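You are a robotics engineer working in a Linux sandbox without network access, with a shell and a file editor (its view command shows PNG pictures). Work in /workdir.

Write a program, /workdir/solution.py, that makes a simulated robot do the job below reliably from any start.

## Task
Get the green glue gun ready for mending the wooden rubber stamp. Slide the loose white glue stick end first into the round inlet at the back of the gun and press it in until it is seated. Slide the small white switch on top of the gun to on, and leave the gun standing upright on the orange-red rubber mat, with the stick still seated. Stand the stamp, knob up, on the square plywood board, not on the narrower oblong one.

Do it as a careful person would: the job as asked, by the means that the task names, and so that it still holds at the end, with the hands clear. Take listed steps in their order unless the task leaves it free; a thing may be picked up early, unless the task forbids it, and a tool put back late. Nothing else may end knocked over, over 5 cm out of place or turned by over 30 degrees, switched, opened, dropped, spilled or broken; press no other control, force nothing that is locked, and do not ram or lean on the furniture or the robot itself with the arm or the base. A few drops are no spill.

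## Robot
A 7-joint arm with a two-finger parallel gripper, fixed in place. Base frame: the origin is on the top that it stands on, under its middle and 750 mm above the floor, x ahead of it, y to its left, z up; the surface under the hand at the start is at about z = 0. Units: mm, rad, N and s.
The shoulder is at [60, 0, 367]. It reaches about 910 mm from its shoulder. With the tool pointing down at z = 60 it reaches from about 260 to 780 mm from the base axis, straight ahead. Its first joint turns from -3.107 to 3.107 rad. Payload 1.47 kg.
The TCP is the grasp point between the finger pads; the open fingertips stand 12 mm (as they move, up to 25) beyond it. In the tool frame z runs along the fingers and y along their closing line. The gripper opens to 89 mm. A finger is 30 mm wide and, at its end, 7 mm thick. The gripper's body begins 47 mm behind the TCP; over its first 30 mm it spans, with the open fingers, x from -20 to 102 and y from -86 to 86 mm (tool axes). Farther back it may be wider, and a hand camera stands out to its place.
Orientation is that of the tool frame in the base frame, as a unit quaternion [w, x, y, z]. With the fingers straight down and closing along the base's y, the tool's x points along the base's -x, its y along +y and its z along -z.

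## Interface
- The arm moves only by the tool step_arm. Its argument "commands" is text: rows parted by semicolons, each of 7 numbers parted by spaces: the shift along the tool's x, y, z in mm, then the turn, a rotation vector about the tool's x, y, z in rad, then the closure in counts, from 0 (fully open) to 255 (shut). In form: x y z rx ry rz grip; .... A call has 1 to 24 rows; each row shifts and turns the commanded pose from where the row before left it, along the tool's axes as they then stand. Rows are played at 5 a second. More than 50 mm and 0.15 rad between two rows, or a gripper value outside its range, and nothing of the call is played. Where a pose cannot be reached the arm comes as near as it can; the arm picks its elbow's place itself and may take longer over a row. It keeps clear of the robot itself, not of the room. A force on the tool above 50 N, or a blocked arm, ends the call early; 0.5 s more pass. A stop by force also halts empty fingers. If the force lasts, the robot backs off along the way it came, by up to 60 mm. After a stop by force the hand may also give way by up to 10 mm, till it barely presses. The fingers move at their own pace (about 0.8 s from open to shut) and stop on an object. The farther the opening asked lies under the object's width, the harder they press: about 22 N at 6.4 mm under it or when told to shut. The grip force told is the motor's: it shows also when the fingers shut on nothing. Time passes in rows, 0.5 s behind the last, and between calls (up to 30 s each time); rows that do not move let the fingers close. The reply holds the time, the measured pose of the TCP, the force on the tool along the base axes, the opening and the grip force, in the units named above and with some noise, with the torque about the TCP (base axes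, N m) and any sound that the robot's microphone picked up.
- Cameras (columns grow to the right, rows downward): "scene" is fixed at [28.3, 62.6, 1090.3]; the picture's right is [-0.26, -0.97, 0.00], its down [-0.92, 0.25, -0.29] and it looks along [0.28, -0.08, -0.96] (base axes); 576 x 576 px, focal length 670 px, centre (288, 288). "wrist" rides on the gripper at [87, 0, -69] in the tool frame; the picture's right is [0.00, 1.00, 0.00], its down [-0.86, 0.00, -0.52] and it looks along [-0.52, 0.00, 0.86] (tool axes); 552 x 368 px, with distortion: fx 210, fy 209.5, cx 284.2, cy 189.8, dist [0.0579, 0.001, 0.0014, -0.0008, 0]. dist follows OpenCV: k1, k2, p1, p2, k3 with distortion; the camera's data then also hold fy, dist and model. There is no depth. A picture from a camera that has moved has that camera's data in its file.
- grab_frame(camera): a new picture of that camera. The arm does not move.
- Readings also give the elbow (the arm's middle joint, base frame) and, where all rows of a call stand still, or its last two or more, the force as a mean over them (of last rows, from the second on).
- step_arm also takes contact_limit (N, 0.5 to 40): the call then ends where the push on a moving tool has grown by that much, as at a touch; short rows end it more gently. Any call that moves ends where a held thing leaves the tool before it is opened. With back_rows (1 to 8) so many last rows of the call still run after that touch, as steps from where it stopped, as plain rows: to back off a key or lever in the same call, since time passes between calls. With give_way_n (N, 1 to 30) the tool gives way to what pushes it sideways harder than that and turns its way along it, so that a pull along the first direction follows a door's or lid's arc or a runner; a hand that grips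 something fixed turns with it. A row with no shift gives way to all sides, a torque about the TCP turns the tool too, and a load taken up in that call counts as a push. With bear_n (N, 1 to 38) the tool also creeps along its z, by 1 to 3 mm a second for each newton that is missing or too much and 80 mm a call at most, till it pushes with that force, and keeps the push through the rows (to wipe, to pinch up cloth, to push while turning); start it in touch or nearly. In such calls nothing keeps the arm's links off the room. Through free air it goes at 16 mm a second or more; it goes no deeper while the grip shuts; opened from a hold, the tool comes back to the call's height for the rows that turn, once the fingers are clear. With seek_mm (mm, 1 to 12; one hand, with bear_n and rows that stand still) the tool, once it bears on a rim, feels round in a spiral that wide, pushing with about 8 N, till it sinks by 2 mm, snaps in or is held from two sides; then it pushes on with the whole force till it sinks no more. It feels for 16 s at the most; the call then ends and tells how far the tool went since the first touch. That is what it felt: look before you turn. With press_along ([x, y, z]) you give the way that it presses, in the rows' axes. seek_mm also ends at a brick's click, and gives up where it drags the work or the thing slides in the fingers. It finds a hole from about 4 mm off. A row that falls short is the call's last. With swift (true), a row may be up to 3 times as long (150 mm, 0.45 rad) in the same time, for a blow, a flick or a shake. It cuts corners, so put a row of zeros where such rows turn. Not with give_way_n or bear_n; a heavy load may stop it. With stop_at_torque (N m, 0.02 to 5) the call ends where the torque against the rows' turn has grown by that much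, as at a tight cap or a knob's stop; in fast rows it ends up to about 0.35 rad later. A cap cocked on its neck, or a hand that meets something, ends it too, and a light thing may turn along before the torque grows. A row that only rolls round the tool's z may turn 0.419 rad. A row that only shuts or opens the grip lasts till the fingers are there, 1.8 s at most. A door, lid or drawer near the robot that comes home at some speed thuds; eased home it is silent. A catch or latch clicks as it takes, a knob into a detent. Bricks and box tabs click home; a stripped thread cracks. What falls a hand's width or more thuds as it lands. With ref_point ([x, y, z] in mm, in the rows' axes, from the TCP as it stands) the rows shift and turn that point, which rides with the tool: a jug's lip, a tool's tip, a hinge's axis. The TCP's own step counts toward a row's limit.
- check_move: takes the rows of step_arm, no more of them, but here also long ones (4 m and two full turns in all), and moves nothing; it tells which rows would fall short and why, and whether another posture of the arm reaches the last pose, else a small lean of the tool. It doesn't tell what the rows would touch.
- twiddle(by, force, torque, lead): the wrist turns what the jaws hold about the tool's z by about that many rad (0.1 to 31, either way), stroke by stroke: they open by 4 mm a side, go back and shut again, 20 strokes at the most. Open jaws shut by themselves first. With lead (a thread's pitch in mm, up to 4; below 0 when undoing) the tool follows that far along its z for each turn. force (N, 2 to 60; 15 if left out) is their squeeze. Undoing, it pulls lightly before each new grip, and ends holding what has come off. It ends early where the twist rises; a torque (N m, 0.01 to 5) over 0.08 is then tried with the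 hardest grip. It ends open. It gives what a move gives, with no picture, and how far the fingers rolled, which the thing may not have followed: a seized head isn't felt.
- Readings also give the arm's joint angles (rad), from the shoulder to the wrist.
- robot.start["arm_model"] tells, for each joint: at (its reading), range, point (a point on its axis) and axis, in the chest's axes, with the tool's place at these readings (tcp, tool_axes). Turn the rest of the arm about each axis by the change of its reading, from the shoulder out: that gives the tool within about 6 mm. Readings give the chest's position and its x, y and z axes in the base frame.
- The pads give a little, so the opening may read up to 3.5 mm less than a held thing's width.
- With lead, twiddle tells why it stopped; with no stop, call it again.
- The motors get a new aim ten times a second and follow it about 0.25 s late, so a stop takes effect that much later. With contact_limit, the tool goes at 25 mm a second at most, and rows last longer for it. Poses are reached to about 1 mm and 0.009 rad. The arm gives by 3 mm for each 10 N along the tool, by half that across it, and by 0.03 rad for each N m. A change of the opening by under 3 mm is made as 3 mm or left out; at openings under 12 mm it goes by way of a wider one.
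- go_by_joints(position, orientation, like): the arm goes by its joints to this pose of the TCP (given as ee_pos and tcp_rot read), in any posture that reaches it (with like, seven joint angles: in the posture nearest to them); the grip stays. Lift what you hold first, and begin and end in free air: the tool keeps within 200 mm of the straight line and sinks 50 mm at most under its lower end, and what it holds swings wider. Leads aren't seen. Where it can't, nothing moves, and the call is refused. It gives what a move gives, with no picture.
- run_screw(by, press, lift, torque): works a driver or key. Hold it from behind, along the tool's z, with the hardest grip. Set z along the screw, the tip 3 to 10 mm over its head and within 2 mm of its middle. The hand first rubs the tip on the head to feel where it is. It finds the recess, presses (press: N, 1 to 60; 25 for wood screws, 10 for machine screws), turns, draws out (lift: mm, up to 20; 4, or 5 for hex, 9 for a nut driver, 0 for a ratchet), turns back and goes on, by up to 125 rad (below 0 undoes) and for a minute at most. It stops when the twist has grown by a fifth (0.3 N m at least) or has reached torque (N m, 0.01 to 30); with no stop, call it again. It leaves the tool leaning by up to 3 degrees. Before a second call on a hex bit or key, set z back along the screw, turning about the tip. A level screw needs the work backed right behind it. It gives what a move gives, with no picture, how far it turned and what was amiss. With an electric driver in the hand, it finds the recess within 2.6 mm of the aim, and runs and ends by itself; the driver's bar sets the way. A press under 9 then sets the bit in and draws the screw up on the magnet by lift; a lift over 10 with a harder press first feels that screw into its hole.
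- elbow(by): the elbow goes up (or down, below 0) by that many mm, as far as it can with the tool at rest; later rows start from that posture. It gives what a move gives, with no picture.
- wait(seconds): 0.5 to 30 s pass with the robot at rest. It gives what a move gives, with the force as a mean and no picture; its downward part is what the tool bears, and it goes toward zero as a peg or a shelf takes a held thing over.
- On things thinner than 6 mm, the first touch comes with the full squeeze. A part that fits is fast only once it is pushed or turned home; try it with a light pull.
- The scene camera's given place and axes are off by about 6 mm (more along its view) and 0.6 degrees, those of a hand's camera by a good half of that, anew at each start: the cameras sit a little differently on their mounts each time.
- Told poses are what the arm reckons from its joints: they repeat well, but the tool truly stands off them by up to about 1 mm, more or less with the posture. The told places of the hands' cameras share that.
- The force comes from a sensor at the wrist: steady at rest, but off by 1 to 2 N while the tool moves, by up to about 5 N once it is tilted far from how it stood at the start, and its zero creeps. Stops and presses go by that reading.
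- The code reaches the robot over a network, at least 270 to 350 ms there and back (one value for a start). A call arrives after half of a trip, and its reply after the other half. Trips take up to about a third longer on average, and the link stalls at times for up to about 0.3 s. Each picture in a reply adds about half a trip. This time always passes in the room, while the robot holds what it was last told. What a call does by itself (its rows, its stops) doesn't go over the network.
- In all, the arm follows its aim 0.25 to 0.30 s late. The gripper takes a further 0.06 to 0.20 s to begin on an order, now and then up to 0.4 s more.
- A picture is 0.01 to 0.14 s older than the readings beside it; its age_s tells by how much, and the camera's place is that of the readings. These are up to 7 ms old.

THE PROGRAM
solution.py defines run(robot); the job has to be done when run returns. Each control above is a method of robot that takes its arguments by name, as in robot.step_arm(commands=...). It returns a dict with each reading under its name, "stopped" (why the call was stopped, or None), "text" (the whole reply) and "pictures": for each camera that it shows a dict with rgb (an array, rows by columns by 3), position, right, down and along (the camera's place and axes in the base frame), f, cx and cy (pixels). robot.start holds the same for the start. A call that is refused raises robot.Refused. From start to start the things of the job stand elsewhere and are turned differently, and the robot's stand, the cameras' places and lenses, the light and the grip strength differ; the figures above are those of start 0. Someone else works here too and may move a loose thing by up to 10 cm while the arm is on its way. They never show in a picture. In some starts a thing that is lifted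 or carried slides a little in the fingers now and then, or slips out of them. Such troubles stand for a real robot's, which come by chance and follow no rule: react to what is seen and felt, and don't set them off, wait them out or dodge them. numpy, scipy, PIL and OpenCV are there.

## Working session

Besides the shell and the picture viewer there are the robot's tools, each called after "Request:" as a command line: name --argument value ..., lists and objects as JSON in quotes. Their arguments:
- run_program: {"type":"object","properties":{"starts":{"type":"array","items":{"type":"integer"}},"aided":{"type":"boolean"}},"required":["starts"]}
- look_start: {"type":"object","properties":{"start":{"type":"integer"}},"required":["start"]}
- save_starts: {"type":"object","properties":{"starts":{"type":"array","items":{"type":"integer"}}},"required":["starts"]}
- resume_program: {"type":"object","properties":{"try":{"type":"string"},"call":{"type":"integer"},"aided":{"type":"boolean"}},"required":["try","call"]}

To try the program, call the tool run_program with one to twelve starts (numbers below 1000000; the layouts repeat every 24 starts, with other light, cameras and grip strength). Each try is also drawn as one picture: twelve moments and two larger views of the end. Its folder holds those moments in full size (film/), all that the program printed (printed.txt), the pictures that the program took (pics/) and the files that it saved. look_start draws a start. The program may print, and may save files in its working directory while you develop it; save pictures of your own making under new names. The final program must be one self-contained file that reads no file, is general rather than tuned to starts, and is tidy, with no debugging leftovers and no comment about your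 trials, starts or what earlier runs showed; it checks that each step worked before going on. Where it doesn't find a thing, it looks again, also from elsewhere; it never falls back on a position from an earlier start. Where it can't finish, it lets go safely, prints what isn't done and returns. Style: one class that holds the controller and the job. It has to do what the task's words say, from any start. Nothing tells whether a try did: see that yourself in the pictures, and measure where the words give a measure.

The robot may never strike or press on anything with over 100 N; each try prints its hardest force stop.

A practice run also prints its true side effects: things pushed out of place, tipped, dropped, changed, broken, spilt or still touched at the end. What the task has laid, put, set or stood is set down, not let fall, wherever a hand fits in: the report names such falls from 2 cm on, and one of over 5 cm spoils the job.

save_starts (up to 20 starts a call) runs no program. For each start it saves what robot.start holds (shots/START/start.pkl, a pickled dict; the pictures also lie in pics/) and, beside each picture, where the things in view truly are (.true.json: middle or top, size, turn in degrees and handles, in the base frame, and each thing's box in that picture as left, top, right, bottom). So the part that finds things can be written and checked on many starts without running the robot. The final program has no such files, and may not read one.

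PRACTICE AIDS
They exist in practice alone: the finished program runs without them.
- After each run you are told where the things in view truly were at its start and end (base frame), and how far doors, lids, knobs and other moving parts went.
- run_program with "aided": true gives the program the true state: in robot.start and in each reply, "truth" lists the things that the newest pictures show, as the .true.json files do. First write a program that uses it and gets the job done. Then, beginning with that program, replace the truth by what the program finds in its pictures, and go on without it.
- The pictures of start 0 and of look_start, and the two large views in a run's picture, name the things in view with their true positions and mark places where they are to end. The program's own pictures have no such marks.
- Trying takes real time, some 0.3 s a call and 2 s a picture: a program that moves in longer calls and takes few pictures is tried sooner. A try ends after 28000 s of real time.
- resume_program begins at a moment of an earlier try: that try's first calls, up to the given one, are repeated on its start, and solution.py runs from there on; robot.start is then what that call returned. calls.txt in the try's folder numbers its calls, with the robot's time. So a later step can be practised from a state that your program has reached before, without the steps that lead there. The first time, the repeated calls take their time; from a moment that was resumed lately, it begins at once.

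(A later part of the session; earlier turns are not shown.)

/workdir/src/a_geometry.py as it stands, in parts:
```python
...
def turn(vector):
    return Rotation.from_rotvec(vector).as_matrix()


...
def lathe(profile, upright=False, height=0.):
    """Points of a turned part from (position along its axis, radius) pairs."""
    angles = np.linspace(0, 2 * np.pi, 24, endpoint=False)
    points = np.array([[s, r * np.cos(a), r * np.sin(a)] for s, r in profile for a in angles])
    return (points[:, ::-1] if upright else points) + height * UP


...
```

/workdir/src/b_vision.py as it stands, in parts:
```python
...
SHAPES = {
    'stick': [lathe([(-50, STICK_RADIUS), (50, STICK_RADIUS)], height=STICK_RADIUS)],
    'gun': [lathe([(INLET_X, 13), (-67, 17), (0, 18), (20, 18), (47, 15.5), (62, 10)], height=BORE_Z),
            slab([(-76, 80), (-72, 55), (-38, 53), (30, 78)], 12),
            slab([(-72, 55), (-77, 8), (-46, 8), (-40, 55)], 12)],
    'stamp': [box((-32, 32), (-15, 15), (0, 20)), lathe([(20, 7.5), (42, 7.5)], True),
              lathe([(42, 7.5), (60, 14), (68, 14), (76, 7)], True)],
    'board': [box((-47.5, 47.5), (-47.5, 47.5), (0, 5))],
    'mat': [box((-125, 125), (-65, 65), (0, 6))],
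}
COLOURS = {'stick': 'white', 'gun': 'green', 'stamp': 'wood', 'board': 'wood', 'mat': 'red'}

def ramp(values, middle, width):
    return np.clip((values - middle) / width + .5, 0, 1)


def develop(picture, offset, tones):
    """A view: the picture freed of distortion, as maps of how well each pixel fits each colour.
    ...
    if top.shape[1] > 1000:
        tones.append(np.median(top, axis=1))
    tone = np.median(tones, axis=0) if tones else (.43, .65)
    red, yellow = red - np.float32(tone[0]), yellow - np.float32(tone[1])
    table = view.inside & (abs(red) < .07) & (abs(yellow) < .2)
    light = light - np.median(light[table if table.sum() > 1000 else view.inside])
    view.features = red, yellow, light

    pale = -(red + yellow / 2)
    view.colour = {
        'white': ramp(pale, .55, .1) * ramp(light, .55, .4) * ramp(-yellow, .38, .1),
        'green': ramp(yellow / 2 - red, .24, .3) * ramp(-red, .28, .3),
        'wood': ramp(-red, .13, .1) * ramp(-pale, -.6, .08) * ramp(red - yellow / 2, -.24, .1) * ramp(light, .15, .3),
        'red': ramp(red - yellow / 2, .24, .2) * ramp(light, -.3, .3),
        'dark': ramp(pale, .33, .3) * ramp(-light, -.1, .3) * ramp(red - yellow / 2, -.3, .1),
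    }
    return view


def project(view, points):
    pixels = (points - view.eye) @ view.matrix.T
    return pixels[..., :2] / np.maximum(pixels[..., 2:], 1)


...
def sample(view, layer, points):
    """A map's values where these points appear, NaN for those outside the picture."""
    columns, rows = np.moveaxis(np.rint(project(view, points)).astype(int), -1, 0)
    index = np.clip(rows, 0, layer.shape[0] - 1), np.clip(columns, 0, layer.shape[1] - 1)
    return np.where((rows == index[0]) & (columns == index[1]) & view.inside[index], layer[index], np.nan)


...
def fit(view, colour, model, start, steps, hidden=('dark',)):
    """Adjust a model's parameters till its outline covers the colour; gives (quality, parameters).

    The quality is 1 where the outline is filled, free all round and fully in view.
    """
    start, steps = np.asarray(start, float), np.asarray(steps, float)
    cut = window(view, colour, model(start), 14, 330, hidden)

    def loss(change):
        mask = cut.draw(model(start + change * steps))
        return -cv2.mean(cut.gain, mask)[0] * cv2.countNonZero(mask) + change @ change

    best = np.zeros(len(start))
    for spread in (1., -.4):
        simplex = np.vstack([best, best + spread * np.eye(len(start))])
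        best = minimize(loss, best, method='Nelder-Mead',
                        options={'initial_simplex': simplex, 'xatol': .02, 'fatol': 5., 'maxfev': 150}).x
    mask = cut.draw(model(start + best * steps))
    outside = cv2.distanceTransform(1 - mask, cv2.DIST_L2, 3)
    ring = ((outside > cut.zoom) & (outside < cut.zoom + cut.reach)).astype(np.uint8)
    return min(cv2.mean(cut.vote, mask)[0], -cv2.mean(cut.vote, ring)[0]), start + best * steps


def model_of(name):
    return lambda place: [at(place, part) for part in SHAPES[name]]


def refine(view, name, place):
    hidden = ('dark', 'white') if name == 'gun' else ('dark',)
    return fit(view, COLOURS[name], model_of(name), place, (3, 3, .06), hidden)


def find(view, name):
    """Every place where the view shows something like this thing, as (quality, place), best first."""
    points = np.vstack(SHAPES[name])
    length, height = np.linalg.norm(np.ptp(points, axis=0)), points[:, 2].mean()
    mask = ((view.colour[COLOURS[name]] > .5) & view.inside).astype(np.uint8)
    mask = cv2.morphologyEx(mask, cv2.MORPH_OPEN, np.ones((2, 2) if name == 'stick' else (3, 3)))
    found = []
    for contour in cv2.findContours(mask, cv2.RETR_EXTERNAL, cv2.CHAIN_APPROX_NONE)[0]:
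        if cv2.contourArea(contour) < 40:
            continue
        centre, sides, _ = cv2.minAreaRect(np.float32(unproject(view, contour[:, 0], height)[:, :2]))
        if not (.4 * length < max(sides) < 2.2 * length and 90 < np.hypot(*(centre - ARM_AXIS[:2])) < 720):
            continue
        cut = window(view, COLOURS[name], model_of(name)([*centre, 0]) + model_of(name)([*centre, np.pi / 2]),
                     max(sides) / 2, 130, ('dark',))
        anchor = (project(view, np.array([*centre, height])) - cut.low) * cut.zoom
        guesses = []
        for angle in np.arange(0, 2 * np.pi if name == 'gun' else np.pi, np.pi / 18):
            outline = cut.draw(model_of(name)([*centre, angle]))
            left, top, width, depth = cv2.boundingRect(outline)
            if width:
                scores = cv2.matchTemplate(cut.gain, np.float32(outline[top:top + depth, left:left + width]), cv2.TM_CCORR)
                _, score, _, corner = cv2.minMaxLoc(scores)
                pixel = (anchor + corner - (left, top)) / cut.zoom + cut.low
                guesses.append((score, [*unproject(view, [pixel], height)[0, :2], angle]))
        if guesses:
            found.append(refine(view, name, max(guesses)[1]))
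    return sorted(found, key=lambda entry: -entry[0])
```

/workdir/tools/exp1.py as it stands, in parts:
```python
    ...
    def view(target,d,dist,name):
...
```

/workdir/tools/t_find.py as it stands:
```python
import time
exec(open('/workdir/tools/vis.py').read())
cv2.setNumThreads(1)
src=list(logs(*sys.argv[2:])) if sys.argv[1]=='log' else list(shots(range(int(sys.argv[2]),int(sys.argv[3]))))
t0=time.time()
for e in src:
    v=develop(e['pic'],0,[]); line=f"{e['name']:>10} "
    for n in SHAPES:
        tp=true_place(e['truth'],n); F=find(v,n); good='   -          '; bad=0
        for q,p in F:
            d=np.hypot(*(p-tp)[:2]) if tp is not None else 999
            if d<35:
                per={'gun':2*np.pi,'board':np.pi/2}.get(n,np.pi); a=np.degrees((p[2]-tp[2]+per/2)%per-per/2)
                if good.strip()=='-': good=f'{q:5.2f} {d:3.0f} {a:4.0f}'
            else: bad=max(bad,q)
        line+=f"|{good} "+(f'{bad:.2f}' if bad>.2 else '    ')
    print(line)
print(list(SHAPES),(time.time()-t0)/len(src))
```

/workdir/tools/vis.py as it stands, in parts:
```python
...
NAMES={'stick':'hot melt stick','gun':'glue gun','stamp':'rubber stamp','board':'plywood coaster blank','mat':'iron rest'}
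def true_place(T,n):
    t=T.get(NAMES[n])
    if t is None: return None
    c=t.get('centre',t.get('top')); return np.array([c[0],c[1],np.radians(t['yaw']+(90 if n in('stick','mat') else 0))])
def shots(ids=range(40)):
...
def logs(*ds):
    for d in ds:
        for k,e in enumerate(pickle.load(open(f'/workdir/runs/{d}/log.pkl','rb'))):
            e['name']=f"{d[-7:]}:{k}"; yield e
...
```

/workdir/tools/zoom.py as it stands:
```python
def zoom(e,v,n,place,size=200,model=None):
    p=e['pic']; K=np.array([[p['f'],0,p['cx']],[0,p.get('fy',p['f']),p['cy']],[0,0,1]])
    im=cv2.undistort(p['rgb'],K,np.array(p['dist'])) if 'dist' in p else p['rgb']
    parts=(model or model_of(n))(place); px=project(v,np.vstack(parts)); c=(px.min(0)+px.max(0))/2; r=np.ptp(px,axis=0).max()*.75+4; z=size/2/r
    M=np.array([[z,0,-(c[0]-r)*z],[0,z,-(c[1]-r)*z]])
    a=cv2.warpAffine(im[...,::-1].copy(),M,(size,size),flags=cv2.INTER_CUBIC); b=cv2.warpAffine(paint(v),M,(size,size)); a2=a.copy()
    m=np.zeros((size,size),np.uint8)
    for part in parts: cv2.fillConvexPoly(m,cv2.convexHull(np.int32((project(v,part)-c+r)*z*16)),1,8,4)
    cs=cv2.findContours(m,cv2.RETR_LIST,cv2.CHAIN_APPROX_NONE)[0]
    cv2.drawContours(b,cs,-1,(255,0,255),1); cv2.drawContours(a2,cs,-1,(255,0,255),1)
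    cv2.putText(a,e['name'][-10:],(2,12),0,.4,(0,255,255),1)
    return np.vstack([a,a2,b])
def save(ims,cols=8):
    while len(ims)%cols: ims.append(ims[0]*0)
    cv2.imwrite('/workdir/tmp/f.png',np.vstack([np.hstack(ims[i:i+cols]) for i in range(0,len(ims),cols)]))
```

View /workdir/tmp/f.png

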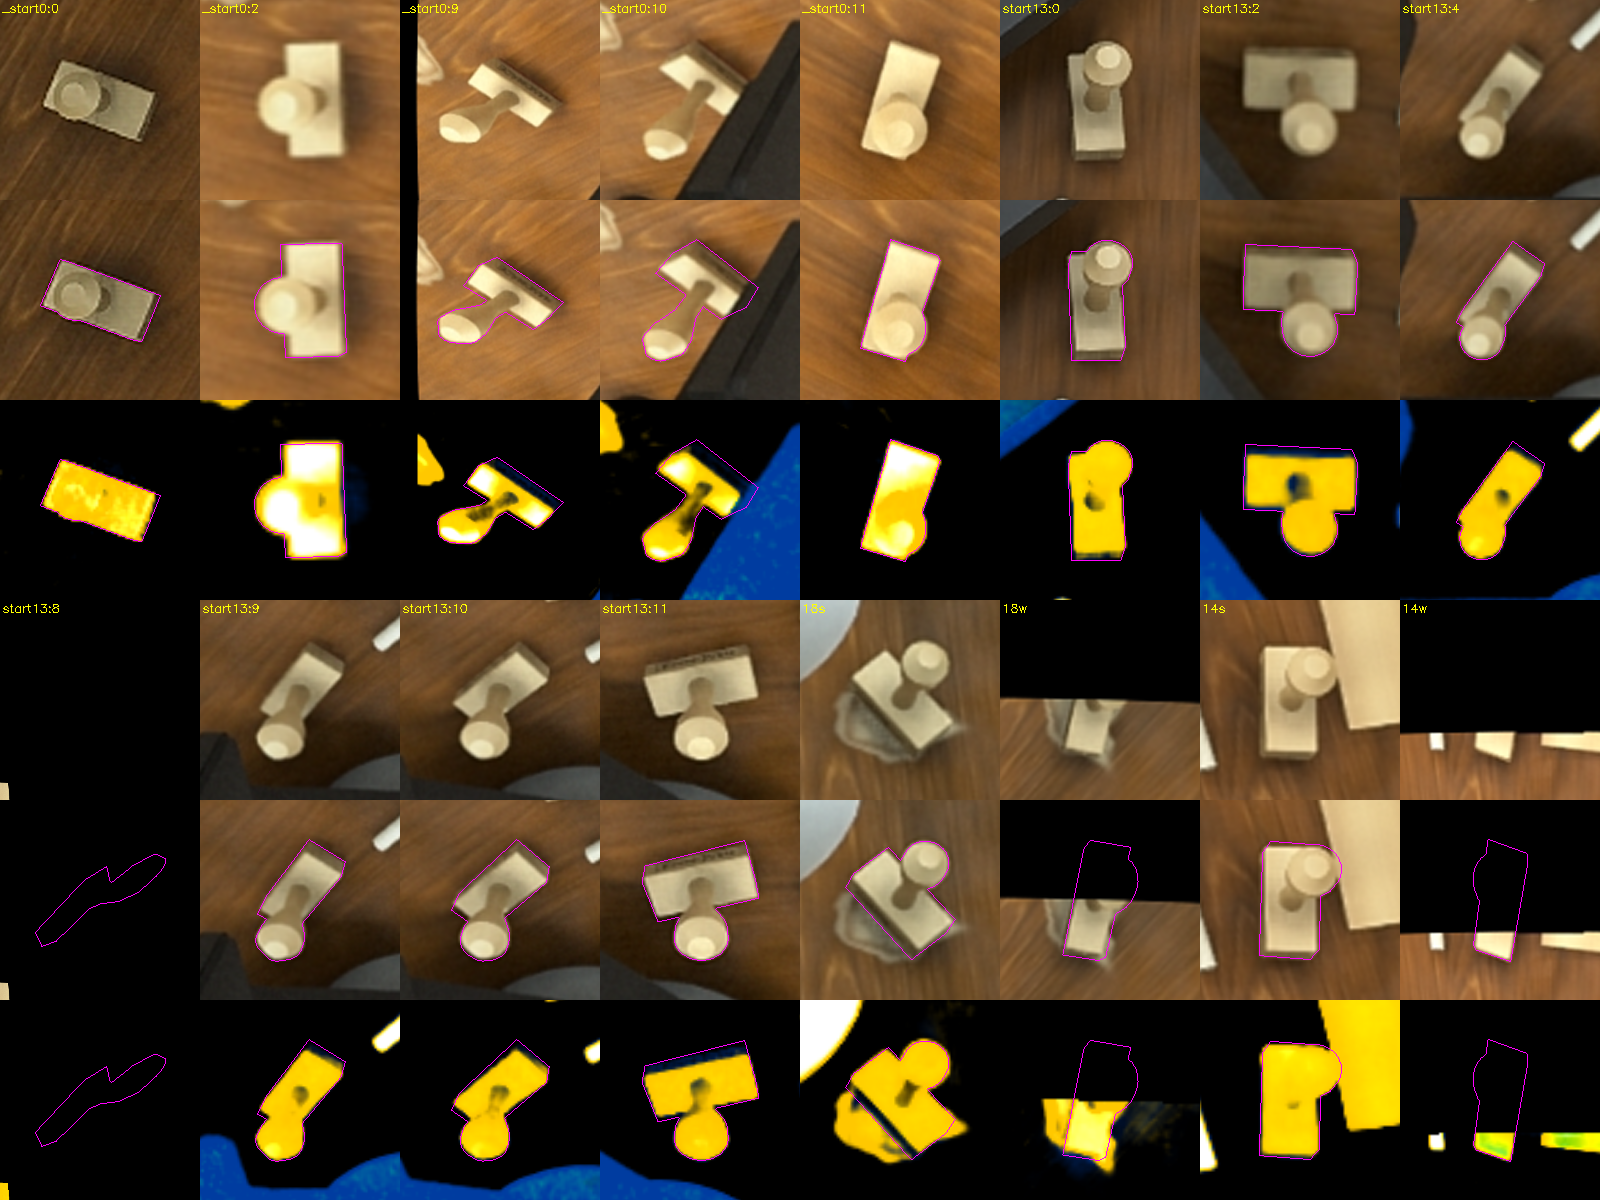

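```bash
cd /workdir && python - <<'E'
s=open('src/b_vision.py').read()
a=s.index("    pale = -(red"); b=s.index("    return view\n")
s=s[:a]+'''    grey, green = -(red + yellow / 2), yellow / 2 - red
    pale = ramp(grey, .18, .12) * ramp(-green, -.33, .1) * ramp(light, .38, .35)
    view.colour = {
        'pale': pale,
        'white': cv2.dilate(ramp(grey, .55, .1) * ramp(-yellow, .38, .1), np.ones((3, 3))) * ramp(light, .6, .5),
        'wood': pale * ramp(-grey, -.63, .08),
        'green': ramp(green, .24, .3) * ramp(-red, .28, .3),
        'red': ramp(-green, .24, .2) * ramp(light, -.3, .3),
        'dark': ramp(grey, .33, .3) * ramp(-light, -.1, .3) * ramp(-green, -.3, .1),
    }
'''+s[b:]
s=s.replace("""'stamp': [box((-32, 32), (-15, 15), (0, 20)), lathe([(20, 7.5), (42, 7.5)], True),
              lathe([(42, 7.5), (60, 14), (68, 14), (76, 7)], True)],""","""'stamp': [box((-32, 32), (-15, 15), (17, 20)), lathe([(45, 7), (60, 14), (68, 14), (76, 7)], upright=True)],""").replace("'stamp': 'wood'","'stamp': 'pale'")
open('src/b_vision.py','w').write(s)
E
python tools/t_find.py log 019_start0 019_start13 > tmp/a.txt & python tools/t_find.py shots 0 24 > tmp/b.txt; wait; cat tmp/a.txt tmp/b.txt
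```

```text
 _start0:0 | 0.86   7   -0     | 0.76  10   -0     | 0.90   5   -0 0.25| 0.98   5   -0 0.26| 0.64  10   -1     
 _start0:1 | 0.82   2    0     | 0.70   3    0     |   -           0.41| 0.96   4   -0 0.22| 0.07   3   -2     
 _start0:2 | 0.33   6    0 0.31| 0.22  13   -4     | 0.86   1   -0 0.66| 0.96   5   -0     | 0.13   9    0     
 _start0:3 |   -               | 0.75  10   -0     | 0.89   5    0 0.39| 0.98   5   -0 0.24| 0.39  11   -0     
 _start0:4 | 0.71   1    0     | 0.75   1    0     | 0.27   3   -3 0.30| 0.97   2    0     | 0.46   4    0     
 _start0:5 |   -               | 0.75   2    0     |   -           0.27| 0.90   6    0     | 0.94   2    0     
 _start0:6 | 0.85   7   -0     | 0.77  10   -0     | 0.90   5   -0 0.42| 0.97   5   -0 0.26| 0.13  10    0     
 _start0:7 | 0.53   4    0     |   -               | 0.09   7    8 0.21| 0.39  12    0     | 0.96   2   -0     
 _start0:8 |   -               | 0.84   2   -0     |   -           0.31|   -               |   -               
 _start0:9 | 0.69   2    0     |   -               | 0.47   4    2 0.29|   -               | 0.65   4    0     
_start0:10 | 0.26   3    1 0.31| 0.38   7   -3     | 0.40   4   -1 0.52| 0.98   2   -0 0.31|-0.08  14   16     
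_start0:11 | 0.45   8    0     |   -               | 0.92   3    1 0.28| 0.31   9   -0     | 0.58  14    3     
 start13:0 | 0.75   6   -0     | 0.78   1   -1     | 0.65   5   -1 0.55| 0.96   6    0     | 0.95   6    1     
 start13:1 | 0.71   2    1     | 0.70   3    1 0.22|   -           0.36| 0.96   3    1 0.25|   -               
 start13:2 | 0.27   8    2     |   -               | 0.17   4    2 0.63| 0.42   5    0     |   -               
 start13:3 | 0.59   6   -0     | 0.78   1   -1     |   -           0.51| 0.95   6    0 0.24| 0.95   5    1     
 start13:4 | 0.61   4   -0     | 0.75   2    1     | 0.56   4    0 0.39| 0.96   3    0     | 0.22   6    1     
 start13:5 | 0.54   4    0     | 0.76   3   -1     |   -           0.53|   -               | 0.80   4    1     
 start13:6 | 0.67   6   -0     | 0.78   2   -1     | 0.54   5   -2 0.53| 0.96   6    0 0.37| 0.24   6    1     
 start13:7 |   -               |   -               |   -           0.33| 0.43   8    0     | 0.88   2    1     
 start13:8 |   -               | 0.82   2    0     |   -           0.38| 0.49   7    0     |   -               
 start13:9 | 0.68   2    0     | 0.08   6   -3     | 0.50   3    1 0.35| 0.95   1    0 0.22| 0.60   8    1     
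start13:10 | 0.57   3    1     |   -               | 0.49   3    1 0.21| 0.95   1    0     | 0.49   8    1     
start13:11 | 0.39   3    1     |   -               | 0.51   3    1 0.28| 0.92   3    0 0.24|   -               
['stick', 'gun', 'stamp', 'board', 'mat'] 0.48634223143259686
        0s | 0.86   7   -0     | 0.76  10   -0     | 0.90   5   -0 0.25| 0.98   5   -0 0.26| 0.64  10   -1     
        0w | 0.82   2    0     | 0.70   3    0     |   -           0.41| 0.96   4   -0 0.22| 0.07   3   -2     
        1s |   -           0.49| 0.48   4    0 0.23| 0.82   2   -0 0.56| 0.97   2   -1 0.58| 0.58   1    0     
        1w | 0.46   7    0     | 0.73   4   -0     |   -           0.33| 0.86   8   -0 0.26| 0.92   6    0     
        2s | 0.75   7    0 0.35| 0.80  15  180     | 0.75   7    0 0.63| 0.94   8    0 0.43| 0.90   6   -0     
        2w | 0.60   7   -1     | 0.69   4   -0     |   -           0.53| 0.88   9   -1     | 0.20   3   -1     
        3s | 0.79   5    0     | 0.73   3   -1     | 0.94   3   -0 0.43| 0.97   3    1 0.42| 0.89   5    0     
        3w | 0.77   5    0     | 0.78  20 -179     | 0.61   4    0 0.57| 0.94   5    0     | 0.23   4   -0     
        4s | 0.83  21    0 0.24| 0.65  22    0     | 0.90  20    0 0.36| 0.98  19    0     |   -               
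        4w | 0.28   3   -0     | 0.69  22  179     |   -           0.53|   -               |   -               
        5s | 0.82   7   -0     | 0.80   8   -1     | 0.95   6   -0 0.41| 0.99   7   -0 0.39| 0.49   6   -1     
        5w | 0.82   2    0     | 0.72   5   -1 0.21| 0.57   2   -3 0.24| 0.91   1    0 0.32| 0.61   5   -0     
        6s |   -               | 0.83  14    1     |   -               | 0.97  20    1 0.35| 0.69  15    1     
        6w | 0.72   4   -0     | 0.69   5   -2     | 0.45   8   -1 0.49| 0.70   7   -0 0.22| 0.19   3   -0     
        7s |   -               | 0.71  22    1     | 0.94  20   -1 0.46| 0.89  22    1     |-0.06  25   -0     
        7w | 0.78   3    0     | 0.76   2    1     | 0.92   3   -0 0.31| 0.26   5    0     | 0.53   4   -0     
        8s |   -               | 0.76   9    0     |   -           0.22| 0.27   8   -1     | 0.96  10   -0     
        8w |   -           0.22| 0.47   8    1     | 0.93   4   -0 0.41| 0.93   3   -0 0.21|   -               
        9s | 0.83  13    1     | 0.78  12    2     | 0.81  16    1     | 0.97  12    1 0.34| 0.62  15    0     
        9w | 0.72   5    0     | 0.76   5   -0     |   -           0.35| 0.90   6   -0     | 0.96   5   -1     
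       10s | 0.84   4   -1     | 0.78   4   -1     | 0.89   2   -1 0.30| 0.96   4   -1 0.43| 0.93   4   -0     
       10w | 0.67   4    0     | 0.77   3   -0     |   -           0.37| 0.96   3    0 0.20|   -               
       11s | 0.67  12    0     | 0.78  11   -0     | 0.72  12    2 0.29| 0.94  12    0 0.24| 0.93  11   -0     
       11w | 0.54   6    0 0.23|   -               | 0.90   4    1 0.38| 0.85   6    0     | 0.92  10    0     
       12s | 0.71  15   -0     | 0.76  16    1 0.32| 0.81  12   -1 0.21| 0.98  14   -0 0.25| 0.93  16   -1     
       12w | 0.76   5   -1     | 0.64   2   -0     | 0.94   5   -1 0.40|   -           0.26| 0.94   2   -1     
       13s | 0.75   6   -0     | 0.78   1   -1     | 0.65   5   -1 0.55| 0.96   6    0     | 0.95   6    1     
       13w | 0.71   2    1     | 0.70   3    1 0.22|   -           0.36| 0.96   3    1 0.25|   -               
       14s | 0.72  12    0     | 0.77  10    1     | 0.72  11    1     | 0.88  12    1     | 0.95  14    1     
       14w |   -               | 0.70  10    0     |   -           0.38| 0.09   4    0     | 0.81   9    1     
       15s | 0.81   8    0     | 0.78  30 -180     | 0.58  11    1     | 0.93   8    0 0.23| 0.96   8    1     
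       15w | 0.75   1   -0 0.57| 0.71   1    1     |   -           0.28| 0.98   1   -1     | 0.70   3    0     
       16s | 0.75   3   -0     | 0.78   3    1     | 0.73   3    0 0.23| 0.95   3    0 0.49| 0.94   3   -0     
       16w | 0.78   5    0     | 0.76   6   -1     |   -           0.36| 0.97   5    0 0.26| 0.17  10    0     
       17s |   -           0.21| 0.81   6    0     |   -           0.30| 0.94   6    0     | 0.94   5   -0     
       17w | 0.32   4    1     | 0.77   6    1     |   -           0.35| 0.61   2    1     | 0.65   3    1     
       18s | 0.76   7    0     | 0.80   9    0     | 0.78  10    1     | 0.97   9    1 0.37| 0.96  10    1     
       18w | 0.69   6    0     | 0.65   5   -1     |   -           0.39| 0.63   5    0 0.24| 0.11  18    1     
       19s | 0.80  11   -1 0.31| 0.77  14    0     | 0.95  13    0 0.40| 0.95  12   -1     | 0.98  14   -0     
       19w | 0.74   2   -0     | 0.73   2   -0     | 0.95   1    0 0.40| 0.97   1   -0 0.21| 0.93   4    0     
       20s | 0.84  14   -0     | 0.72  10   -2     | 0.96  15   -1 0.29| 0.91  15   -1     | 0.96  13   -0     
       20w | 0.76   2    0     | 0.74   3   -1     |   -           0.30| 0.95   3   -0     | 0.53   2    0     
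       21s | 0.80  11    0     | 0.85   8   -0     | 0.75  12   -0     | 0.98  13   -0     | 0.97   8    0     
       21w | 0.55   4   -0     | 0.58   5    1     | 0.76   5    1 0.57| 0.85   4   -1     | 0.89   9    0     
       22s | 0.86   6    0 0.20| 0.76   4    0     | 0.87   4   -1 0.39| 0.99   4    0 0.21| 0.97   6   -0     
       22w | 0.75   5   -0     | 0.79   7   -1     | 0.26   4   -0 0.37| 0.94   6   -0 0.20| 0.58   4   -1     
       23s | 0.76  11   -0     | 0.81   8    0     | 0.74  11    0 0.61| 0.95  11   -0     | 0.95  10    0     
       23w | 0.78   1   -0     | 0.74   2    1     | 0.38   2   -1 0.35| 0.98   2   -0 0.26| 0.07   3   -1     
['stick', 'gun', 'stamp', 'board', 'mat'] 0.5290570656458536
```

```bash
cd /workdir && python - <<'E'
s=open('src/b_vision.py').read()
s=s.replace("pale = ramp(grey, .18, .12) * ramp(-green, -.33, .1) * ramp(light, .38, .35)","pale = ramp(grey, .24, .16) * ramp(-green, -.33, .1) * ramp(light, .2, .3)")
a=s.index("    outside = cv2.distanceTransform"); b=s.index("def model_of")
s=s[:a]+'''    depth = cv2.distanceTransform(mask, cv2.DIST_L2, 3) - cv2.distanceTransform(1 - mask, cv2.DIST_L2, 3)
    band = (abs(depth) > .7 * cut.zoom) & (abs(depth) < .7 * cut.zoom + cut.reach / 2)
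    rim, ring = (np.uint8(band & (mask == side)) for side in (1, 0))
    quality = min(cv2.mean(cut.vote, rim)[0], cv2.mean(cut.vote, mask)[0] + .2, -cv2.mean(cut.vote, ring)[0])
    return quality, start + best * steps


'''+s[b:]
s=s.replace('''        for angle in np.arange(0, 2 * np.pi if name == 'gun' else np.pi, np.pi / 18):''','''        for angle in np.arange(0, np.pi, np.pi / 18):''')
s=s.replace('''        if guesses:
            found.append(refine(view, name, max(guesses)[1]))
''','''        if guesses:
            place = np.array(max(guesses)[1])
            found.append(refine(view, name, nozzle_first(view, place) if name == 'gun' else place))
''')
s=s.replace('''def find(view''','''def nozzle_first(view, place):
    """Of the two ways that a gun's barrel may point, the one with the switch behind and the collar ahead."""
    def marks(place):
        spots = (('white', box(range(-70, -35, 3), (-3, 0, 3), [119])), ('red', box(range(55, 78, 2), (-5, 0, 5), [98])))
        return sum(np.nansum(sample(view, view.colour[colour], at(place, points))) for colour, points in spots)
    return max(place, np.array([*at(place, [-17, 0, 0])[:2], place[2] + np.pi]), key=marks)


def find(view''')
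open('src/b_vision.py','w').write(s)
E
cat > tools/t_find.py <<'E'
import time
exec(open('/workdir/tools/vis.py').read())
cv2.setNumThreads(1)
src=list(logs(*sys.argv[2:])) if sys.argv[1]=='log' else list(shots(range(int(sys.argv[2]),int(sys.argv[3]))))
G={n:[] for n in SHAPES}; B={n:[] for n in SHAPES}
for e in src:
    v=develop(e['pic'],0,[])
    for n in SHAPES:
        tp=true_place(e['truth'],n); F=find(v,n); got=False
        if tp is None: continue
        for q,p in F:
            d=np.hypot(*(p-tp)[:2])
            per={'gun':2*np.pi,'board':np.pi/2}.get(n,np.pi); a=np.degrees((p[2]-tp[2]+per/2)%per-per/2)
            if d<28 and abs(a)<10:
                if not got: G[n].append(q); got=True
            elif q>.35: B[n].append((round(q,2),e['name'],tuple(p[:2].round().astype(int).tolist()),int(d)))
for n in SHAPES:
    print(n,len(G[n]),np.percentile(G[n],[10,25,50,75,90]).round(2),len(B[n]),sorted(B[n])[::-1][:7])
E
python tools/t_find.py shots 0 20 > tmp/a.txt & python tools/t_find.py shots 20 40 > tmp/b.txt; wait; python tools/t_find.py log 019_start0 019_start13;  cat tmp/a.txt tmp/b.txt
```

```text
stick 19 [0.43 0.58 0.77 0.87 0.92] 0 []
gun 17 [0.17 0.35 0.52 0.63 0.71] 0 []
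stamp 18 [0.39 0.68 0.86 0.93 0.93] 1 [(0.35, 'start13:1', (496, 210), 336)]
board 21 [0.42 0.81 0.95 0.96 0.99] 0 []
mat 18 [0.1  0.15 0.27 0.51 0.65] 0 []
stick 33 [0.73 0.86 0.9  0.93 0.95] 2 [(0.55, '15w', (334, 463), 586), (0.38, '1s', (739, 53), 566)]
gun 38 [0.35 0.42 0.57 0.67 0.7 ] 1 [(0.37, '1s', (423, 196), 21)]
stamp 24 [0.63 0.76 0.92 0.96 0.97] 3 [(0.47, '7s', (186, 191), 232), (0.36, '19s', (657, -53), 620), (0.35, '13w', (496, 210), 336)]
board 38 [0.6  0.89 0.95 0.97 0.98] 5 [(0.47, '6s', (316, 120), 275), (0.39, '2w', (695, 306), 314), (0.38, '5s', (347, 121), 216), (0.37, '3s', (632, -106), 257), (0.35, '5s', (177, 108), 210)]
mat 35 [0.2  0.27 0.5  0.69 0.81] 0 []
stick 37 [0.78 0.86 0.9  0.93 0.94] 1 [(0.35, '24s', (531, -430), 551)]
gun 38 [0.37 0.47 0.55 0.61 0.72] 1 [(0.67, '31s', (528, -251), 30)]
stamp 28 [0.36 0.61 0.87 0.93 0.96] 2 [(0.42, '27w', (531, -159), 33), (0.38, '27w', (441, -24), 132)]
board 37 [0.8  0.87 0.95 0.97 0.98] 5 [(0.48, '26s', (271, 335), 239), (0.44, '28s', (161, 164), 164), (0.43, '34w', (720, 354), 383), (0.39, '28w', (720, 360), 523), (0.38, '30w', (587, 70), 192)]
mat 35 [0.33 0.44 0.59 0.82 0.87] 1 [(0.84, '26s', (97, -250), 28)]
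```

```bash
cd /workdir && python - <<'E'
s=open('src/b_vision.py').read()
s=s.replace("    band = (abs(depth) > .7 * cut.zoom) & (abs(depth) < .7 * cut.zoom + cut.reach / 2)\n","    slack = .7 * cut.zoom + .008 * mask.sum() ** .5\n    band = (abs(depth) > slack) & (abs(depth) < 2 * slack + .035 * mask.sum() ** .5)\n")
s=s.replace("box((-125, 125), (-65, 65), (0, 6))","box((-125, 125), (-65, 65), [6])").replace("(-47.5, 47.5), (0, 5))","(-47.5, 47.5), [5])")
open('src/b_vision.py','w').write(s)
exec(open('tools/vis.py').read()); exec(open('tools/zoom.py').read())
E=list(logs('019_start0','019_start13')); ims=[]
S={e['name']:e for e in shots([1,2,26,31,9])}
for e,n in [(E[8],'gun'),(E[20],'gun'),(E[4],'gun'),(S['31s'],'gun'),(S['1s'],'gun'),(E[7],'mat'),(S['26s'],'mat')]:
    v=develop(e['pic'],0,[]); q,p=find(v,n)[0]; print(e['name'],q,p-true_place(e['truth'],n)); ims.append(zoom(e,v,n,p,230))
save(ims,7)
E
```

```text
_start0:8 0.8683294363965848 [ 2.45460736 -0.15563802 -0.00311664]
start13:8 0.7872990980918898 [1.56809516 1.17055127 0.00259166]
_start0:4 0.6306953192346575 [-0.03968676 -1.04244432  0.00726382]
31s 0.7162454018555167 [-29.88200016   4.60908395   6.29433043]
1s 0.42347575875071947 [21.08038493 -4.92797081  3.13754186]
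_start0:7 0.9677000061681234 [ 1.78034767 -0.61384172  0.00302384]
26s 0.9431613481807334 [-14.58365908 -23.60288322  -3.15571917]
```

View /workdir/tmp/f.png

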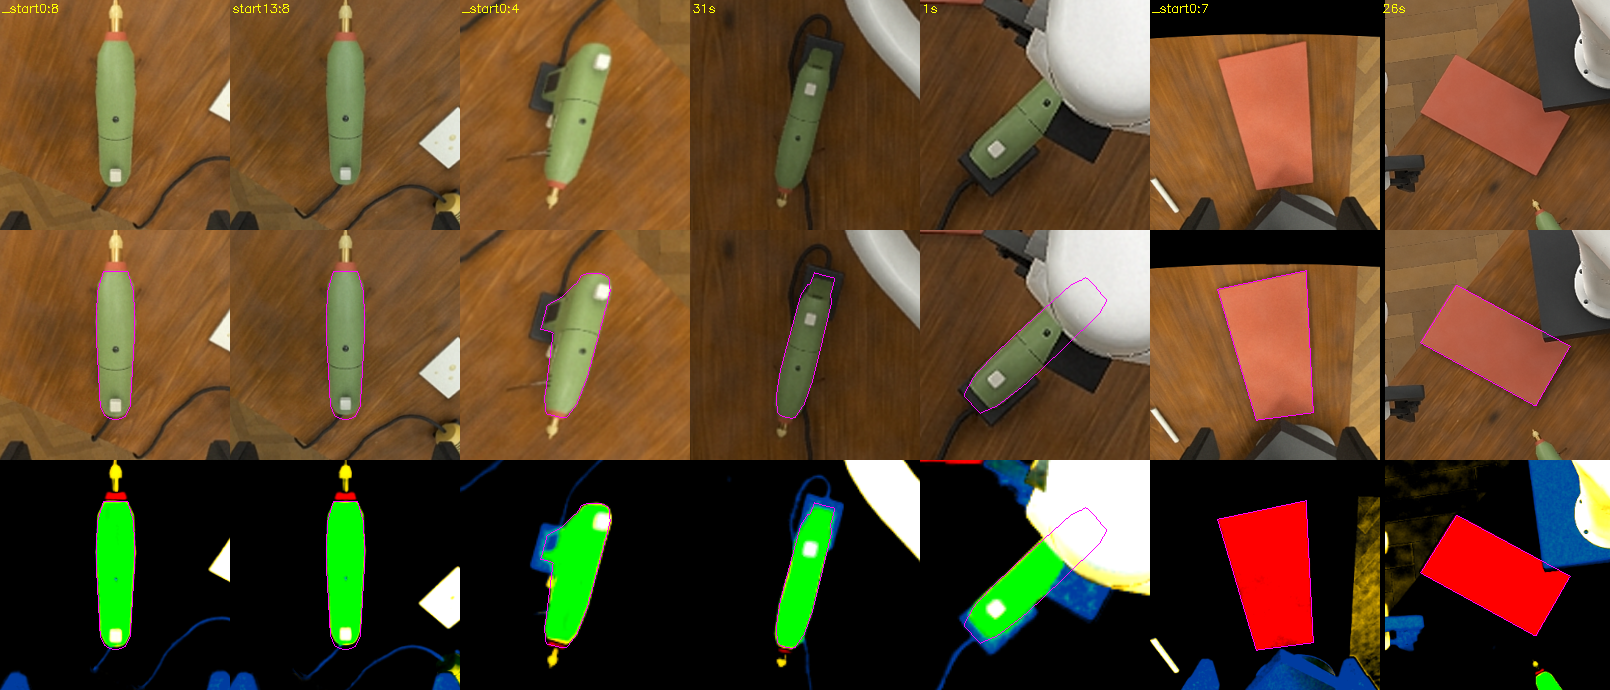

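```bash
cd /workdir && cat >> src/b_vision.py <<'E'


def camera_offset(view, pose):
    """How far the hand camera sits from its told place, in tool axes, as the open fingers show it."""
    def fingers(shift):
        return [pose[0] + (box((-15, 15), (44.4 * side, 50.4 * side), (-20, 12)) - shift) @ pose[1].T for side in (-1, 1)]
    return fit(view, 'dark', fingers, np.zeros(3), (2, 2, 2), hidden=())
E
cat > tools/t_cal.py <<'E'
exec(open('/workdir/tools/vis.py').read()); exec(open('/workdir/tools/zoom.py').read())
for d in ('019_start0','019_start13'):
    for e in logs(d):
        if e['cam']=='wrist':
            v=develop(e['pic'],0,[]); q,o=camera_offset(v,e['pose']); print(np.round([q,*o],1),end=' ')
    print()
O=[];ims=[]
for e in shots():
    if e['cam']=='wrist':
        v=develop(e['pic'],0,[]); q,o=camera_offset(v,e['pose']); O.append([q,*o])
        P=e['pose']
        if len(ims)<4: ims.append(zoom(e,v,None,o,400,lambda n:lambda s:[P[0]+(box((-15,15),(44.4*k,50.4*k),(-20,12))-s)@P[1].T for k in (-1,1)])[[*range(520,680),*range(920,1080)]])
O=np.array(O); print(O.mean(0),O.std(0),O.min(0),O.max(0)); save(ims,4)
E
python tools/t_cal.py
```

```text
[ 0.2 -3.3 -1.7 16.6] [-0.1 -4.5 -1.8 15.8] [ 0.2 -4.  -0.8 16.7] [ 0.3 -4.3 -1.2 17.8] [ 0.2 -3.4 -1.5 15.8] [ 0.2 -3.2 -1.6 16.5] [-0.2 -5.1 -1.  17.4] [ 0.1 -3.7 -2.  11.3] [-0.1 -7.3  0.3 16.8] 
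[ 0.2 -3.3 -0.1 17.1] [-0.1 -3.1 -0.5 16.7] [ 0.1 -3.3 -0.1 16.4] [ 0.3 -3.7  1.  10.2] [-0.1 -3.3 -0.1 17.1] [ 0.2 -2.9 -0.5 16.8] [-0.2 -4.1 -0.2 17.6] [-0.3 -3.8 -0.3 17.6] [-0.2 -9.   3.4 16.9] Traceback (most recent call last):
  File "/workdir/tools/t_cal.py", line 12, in <module>
    if len(ims)<4: ims.append(zoom(e,v,None,o,400,lambda n:lambda s:[P[0]+(box((-15,15),(44.4*k,50.4*k),(-20,12))-s)@P[1].T for k in (-1,1)])[[*range(520,680),*range(920,1080)]])
                              ~~~~^^^^^^^^^^^^^^^^^^^^^^^^^^^^^^^^^^^^^^^^^^^^^^^^^^^^^^^^^^^^^^^^^^^^^^^^^^^^^^^^^^^^^^^^^^^^^^^^^^^^^^^^^^^
  File "<string>", line 4, in zoom
    return _arrays_for_stack_dispatcher(tup)
    raise TypeError('arrays to stack must be passed as a "sequence" type '
                    'such as list or tuple.')
TypeError: arrays to stack must be passed as a "sequence" type such as list or tuple.
```

View /workdir/tmp/f.png

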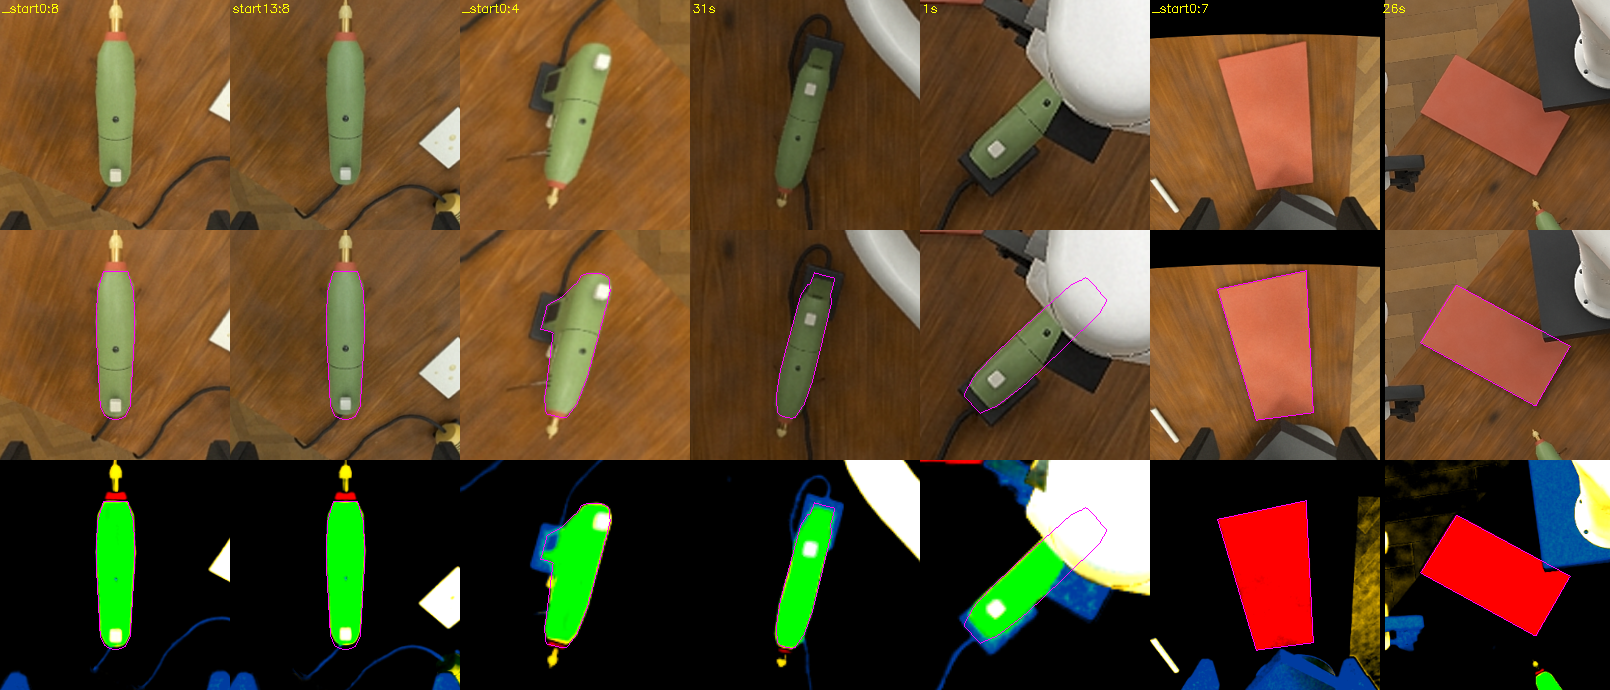

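```bash
cd /workdir && python - <<'E'
s=open('src/b_vision.py').read()
a=s.index("def camera_offset")
s=s[:a]+'''def camera_offset(view, pose):
    """How far the hand camera sits from its told place, in tool axes, as the open fingers show it."""
    pads = SimpleNamespace(**vars(view))
    pads.inside = view.inside.copy()
    pads.inside[int(project(view, pose[0] + pose[1] @ [0, 0, -6])[1]):] = False

    def fingers(shift):
        return [pose[0] + (box((-15, 15), (44.4 * side, 51 * side), (-45, 12)) - shift) @ pose[1].T for side in (-1, 1)]
    return fit(pads, 'dark', fingers, np.zeros(3), (2, 2, 2), hidden=())
'''
open('src/b_vision.py','w').write(s)
s=open('tools/t_cal.py').read()
s=s.replace("lambda n:lambda s:","lambda n:lambda s:").replace("zoom(e,v,None,o,400,","zoom(e,v,None,o,800,").replace("(44.4*k,50.4*k),(-20,12)","(44.4*k,51*k),(-25,12)").replace("[[*range(520,680),*range(920,1080)]]","[[*range(1080,1320),*range(1880,2120)]]").replace("save(ims,4)","save(ims,2)")
open('tools/t_cal.py','w').write(s)
s=open('tools/zoom.py').read().replace("parts=(model or model_of(n))(place)","parts=(model or model_of)(n)(place)")
open('tools/zoom.py','w').write(s)
E
python tools/t_cal.py
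```

```text
[ 0.2 -1.7 -1.7  4.3] [ 0.2 -3.  -1.6  4.6] [ 0.2 -2.1 -0.8  4.6] [ 0.2 -2.7 -1.1  4.3] [ 0.2 -1.4 -1.6  3.7] [ 0.2 -1.5 -1.5  4.8] [ 0.1 -2.2 -1.8  4.6] [ 0.2 -2.  -1.9  5.2] [ 0.1 -2.6 -1.8  3.9] 
[ 0.2 -1.8 -0.3  2.4] [ 0.2 -1.7 -0.3  2.4] [ 0.2 -1.4 -0.3  3.1] [ 0.2 -2.2  0.9  4. ] [ 0.1 -1.4  0.2  2.7] [ 0.2 -1.1 -0.7  3.3] [ 0.1 -1.4 -0.7  2.1] [ 0.1 -2.1 -0.4  2.3] [ 0.1 -1.1 -1.1  2.2] 
[ 0.23224831 -0.95001843 -0.22641679  2.76884461] [0.02988733 3.01954922 1.45664415 3.76581178] [ 0.17756127 -9.05892583 -4.70163059 -5.67892766] [ 0.31836719  3.96433725  2.66451999 12.41282744]
```

View /workdir/tmp/f.png

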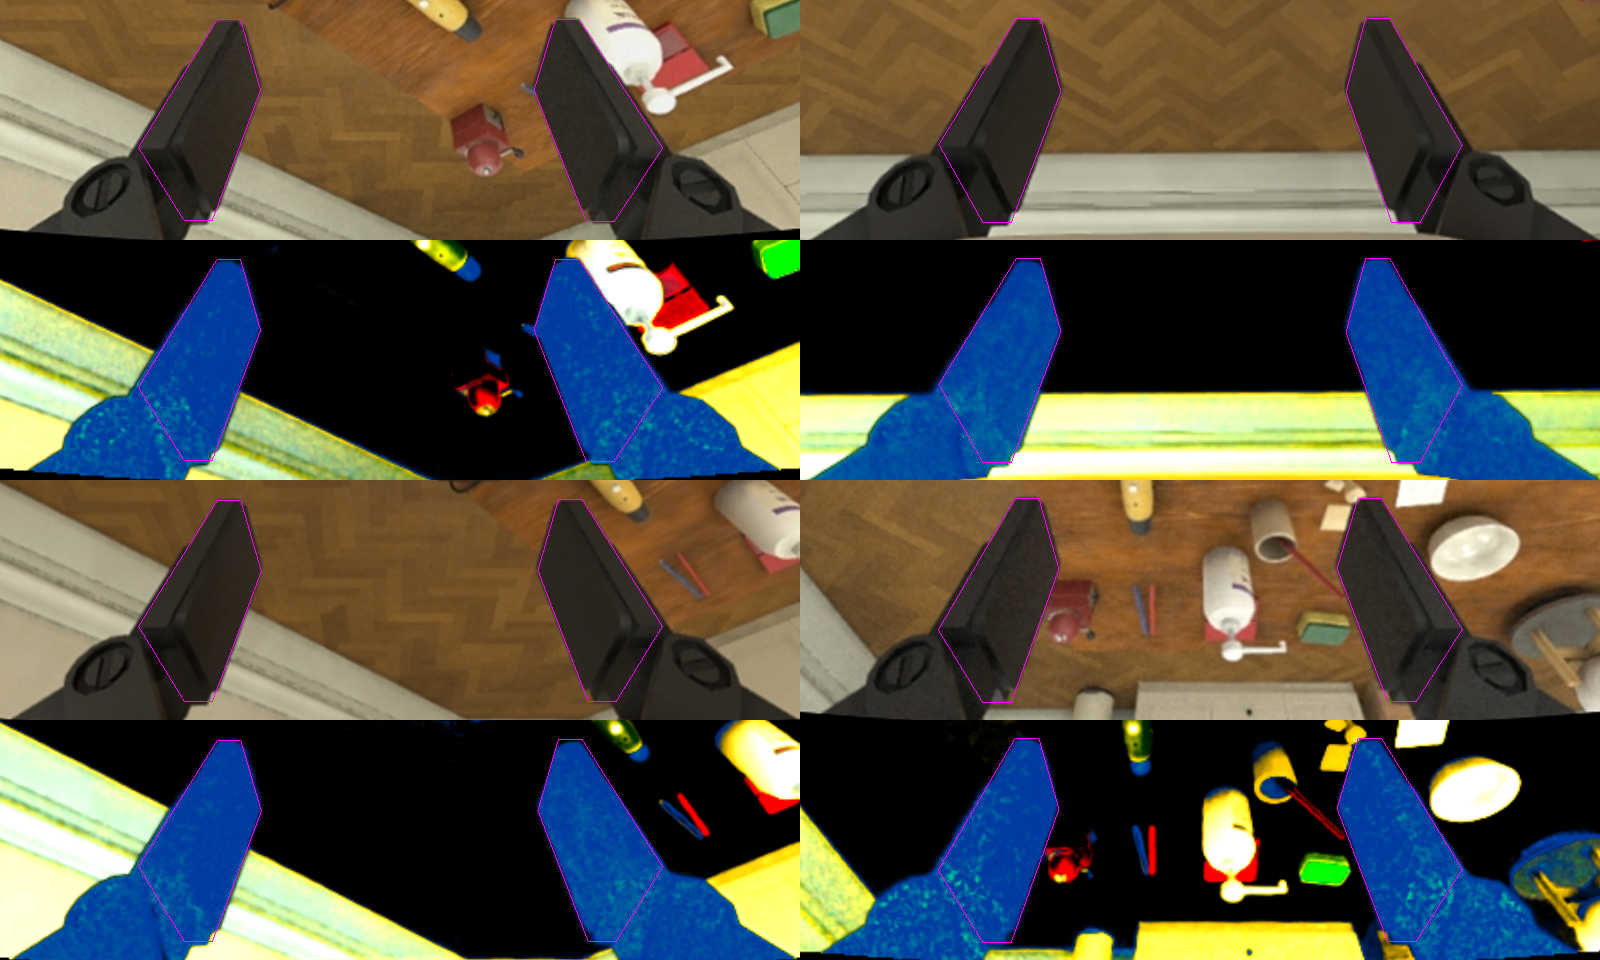

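```bash
cd /workdir && cat > tools/t_cal2.py <<'E'
exec(open('/workdir/tools/vis.py').read())
from scipy.optimize import least_squares
H={'stick':5.5,'gun':95,'board':5,'mat':6,'stamp':30}
for d in sys.argv[1:]:
    obs=[];O=[]
    for e in logs(d):
        if e['cam']!='wrist': continue
        v=develop(e['pic'],0,[])
        if e['opening']>85 and len(O)<4: O.append(camera_offset(v,e['pose'])[1])
        for n in ('stick','gun','board','mat'):
            tp=true_place(e['truth'],n)
            if tp is None or e['truth'][NAMES[n]].get('tilt',0) not in (0,90): continue
            c=e['truth'][NAMES[n]].get('centre',[0,0,0])
            if n=='stick' and c[2]>7 or n=='gun' and c[2]>57: continue
            px=project(v,at(tp,[0,0,H[n]]))
            if not (20<px[0]<530 and 20<px[1]<350): continue
            q,p=refine(v,n,tp)
            if q>.6: obs.append((n,v.eye,e['pose'][1],at(p,[0,0,H[n]]),at(tp,[0,0,H[n]])))
    def res(x):
        out=[]
        for n,eye,R,p,t in obs:
            ray=R@turn(x[3:6]/1000)@R.T@(p-eye); o=eye+R@x[:3]; out.append((o+ray*(t[2]-o[2])/ray[2]-t)[:2])
        return np.concatenate(out)
    r=least_squares(lambda x:np.r_[res(x),x[3:]/8],np.zeros(6),loss='soft_l1'); o=np.median(O,axis=0)
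    eq=r.x[:3]+np.cross(r.x[3:]/1000,[-87,0,75])
    print(d,len(obs),'true',r.x.round(1),'rms',res(r.x).std().round(2),'at fingers',eq.round(1),'fingers',o.round(1),'diff',(o-eq).round(1),'rms none/fing',np.sqrt((res(np.zeros(6))**2).mean()).round(1),np.sqrt((res(np.r_[o,0,0,0])**2).mean()).round(1))
E
python tools/t_cal2.py 019_start0 019_start13
```

```text
019_start0 14 true [-0.5 -1.6  2.1 -4.  -3.4  1.9] rms 1.1 at fingers [-0.7 -1.5  1.8] fingers [-2.4 -1.4  4.4] diff [-1.7  0.1  2.7] rms none/fing 1.8 2.0
019_start13 15 true [ 0.3 -0.   0.1  2.8 -5.6  4.6] rms 0.74 at fingers [-0.1 -0.6 -0.3] fingers [-1.7 -0.3  2.8] diff [-1.6  0.4  3.1] rms none/fing 2.0 2.2
```

```bash
cd /workdir && python - <<'E'
s=open('src/b_vision.py').read()
s=s.replace("""        return [pose[0] + (box((-15, 15), (44.4 * side, 51 * side), (-45, 12)) - shift) @ pose[1].T for side in (-1, 1)]""","""        return [pose[0] + (part * (1, side, 1) - shift) @ pose[1].T for part in OPEN_FINGER for side in (-1, 1)]""")
s=s.replace("COLOURS = {","OPEN_FINGER = [box((-15, 15), (45, 51), (-45, 12)), box((-15, 15), (45, 53), (-45, -3))]\nCOLOURS = {")
open('src/b_vision.py','w').write(s)
E
python tools/t_cal2.py 019_start0 019_start13; python tools/t_cal.py | tail -3
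```

```text
019_start0 14 true [-0.5 -1.6  2.1 -4.  -3.4  1.9] rms 1.1 at fingers [-0.7 -1.5  1.8] fingers [-1.1 -1.3  3.3] diff [-0.4  0.1  1.5] rms none/fing 1.8 1.9
019_start13 15 true [ 0.3 -0.   0.1  2.8 -5.6  4.6] rms 0.74 at fingers [-0.1 -0.6 -0.3] fingers [-0.2 -0.2  1.7] diff [-0.1  0.4  2. ] rms none/fing 2.0 2.3
[ 0.2 -0.2 -1.8  3.1] [ 0.2 -1.7 -1.5  3.2] [ 0.2 -1.  -0.9  3.4] [ 0.2 -1.3 -1.2  3.6] [ 0.2  0.2 -1.5  2.4] [ 0.2  0.2 -1.5  3.9] [ 0.1 -1.6 -1.7  3.4] [ 0.2 -0.5 -2.   3.7] [ 0.1 -1.4 -1.5  2.8] 
[ 0.2 -0.1 -0.3  1.2] [ 0.2 -0.1 -0.3  1.2] [ 0.2 -0.3 -0.2  2.1] [ 0.2 -1.1  0.8  2.8] [ 0.1 -0.1  0.2  1.5] [ 0.2  0.4 -0.6  2.3] [ 0.1 -0.3 -0.4  1.3] [ 0.1 -0.2 -0.5  1.7] [ 0.1 -0.4 -0.6  1.3] 
[ 0.23518781  0.56036439 -0.24357098  1.68192507] [0.03047037 3.07420467 1.52747832 3.87165975] [ 0.17729501 -7.54615721 -5.10338992 -7.19032485] [ 0.32256031  5.18944613  2.76390387 11.55349978]
```

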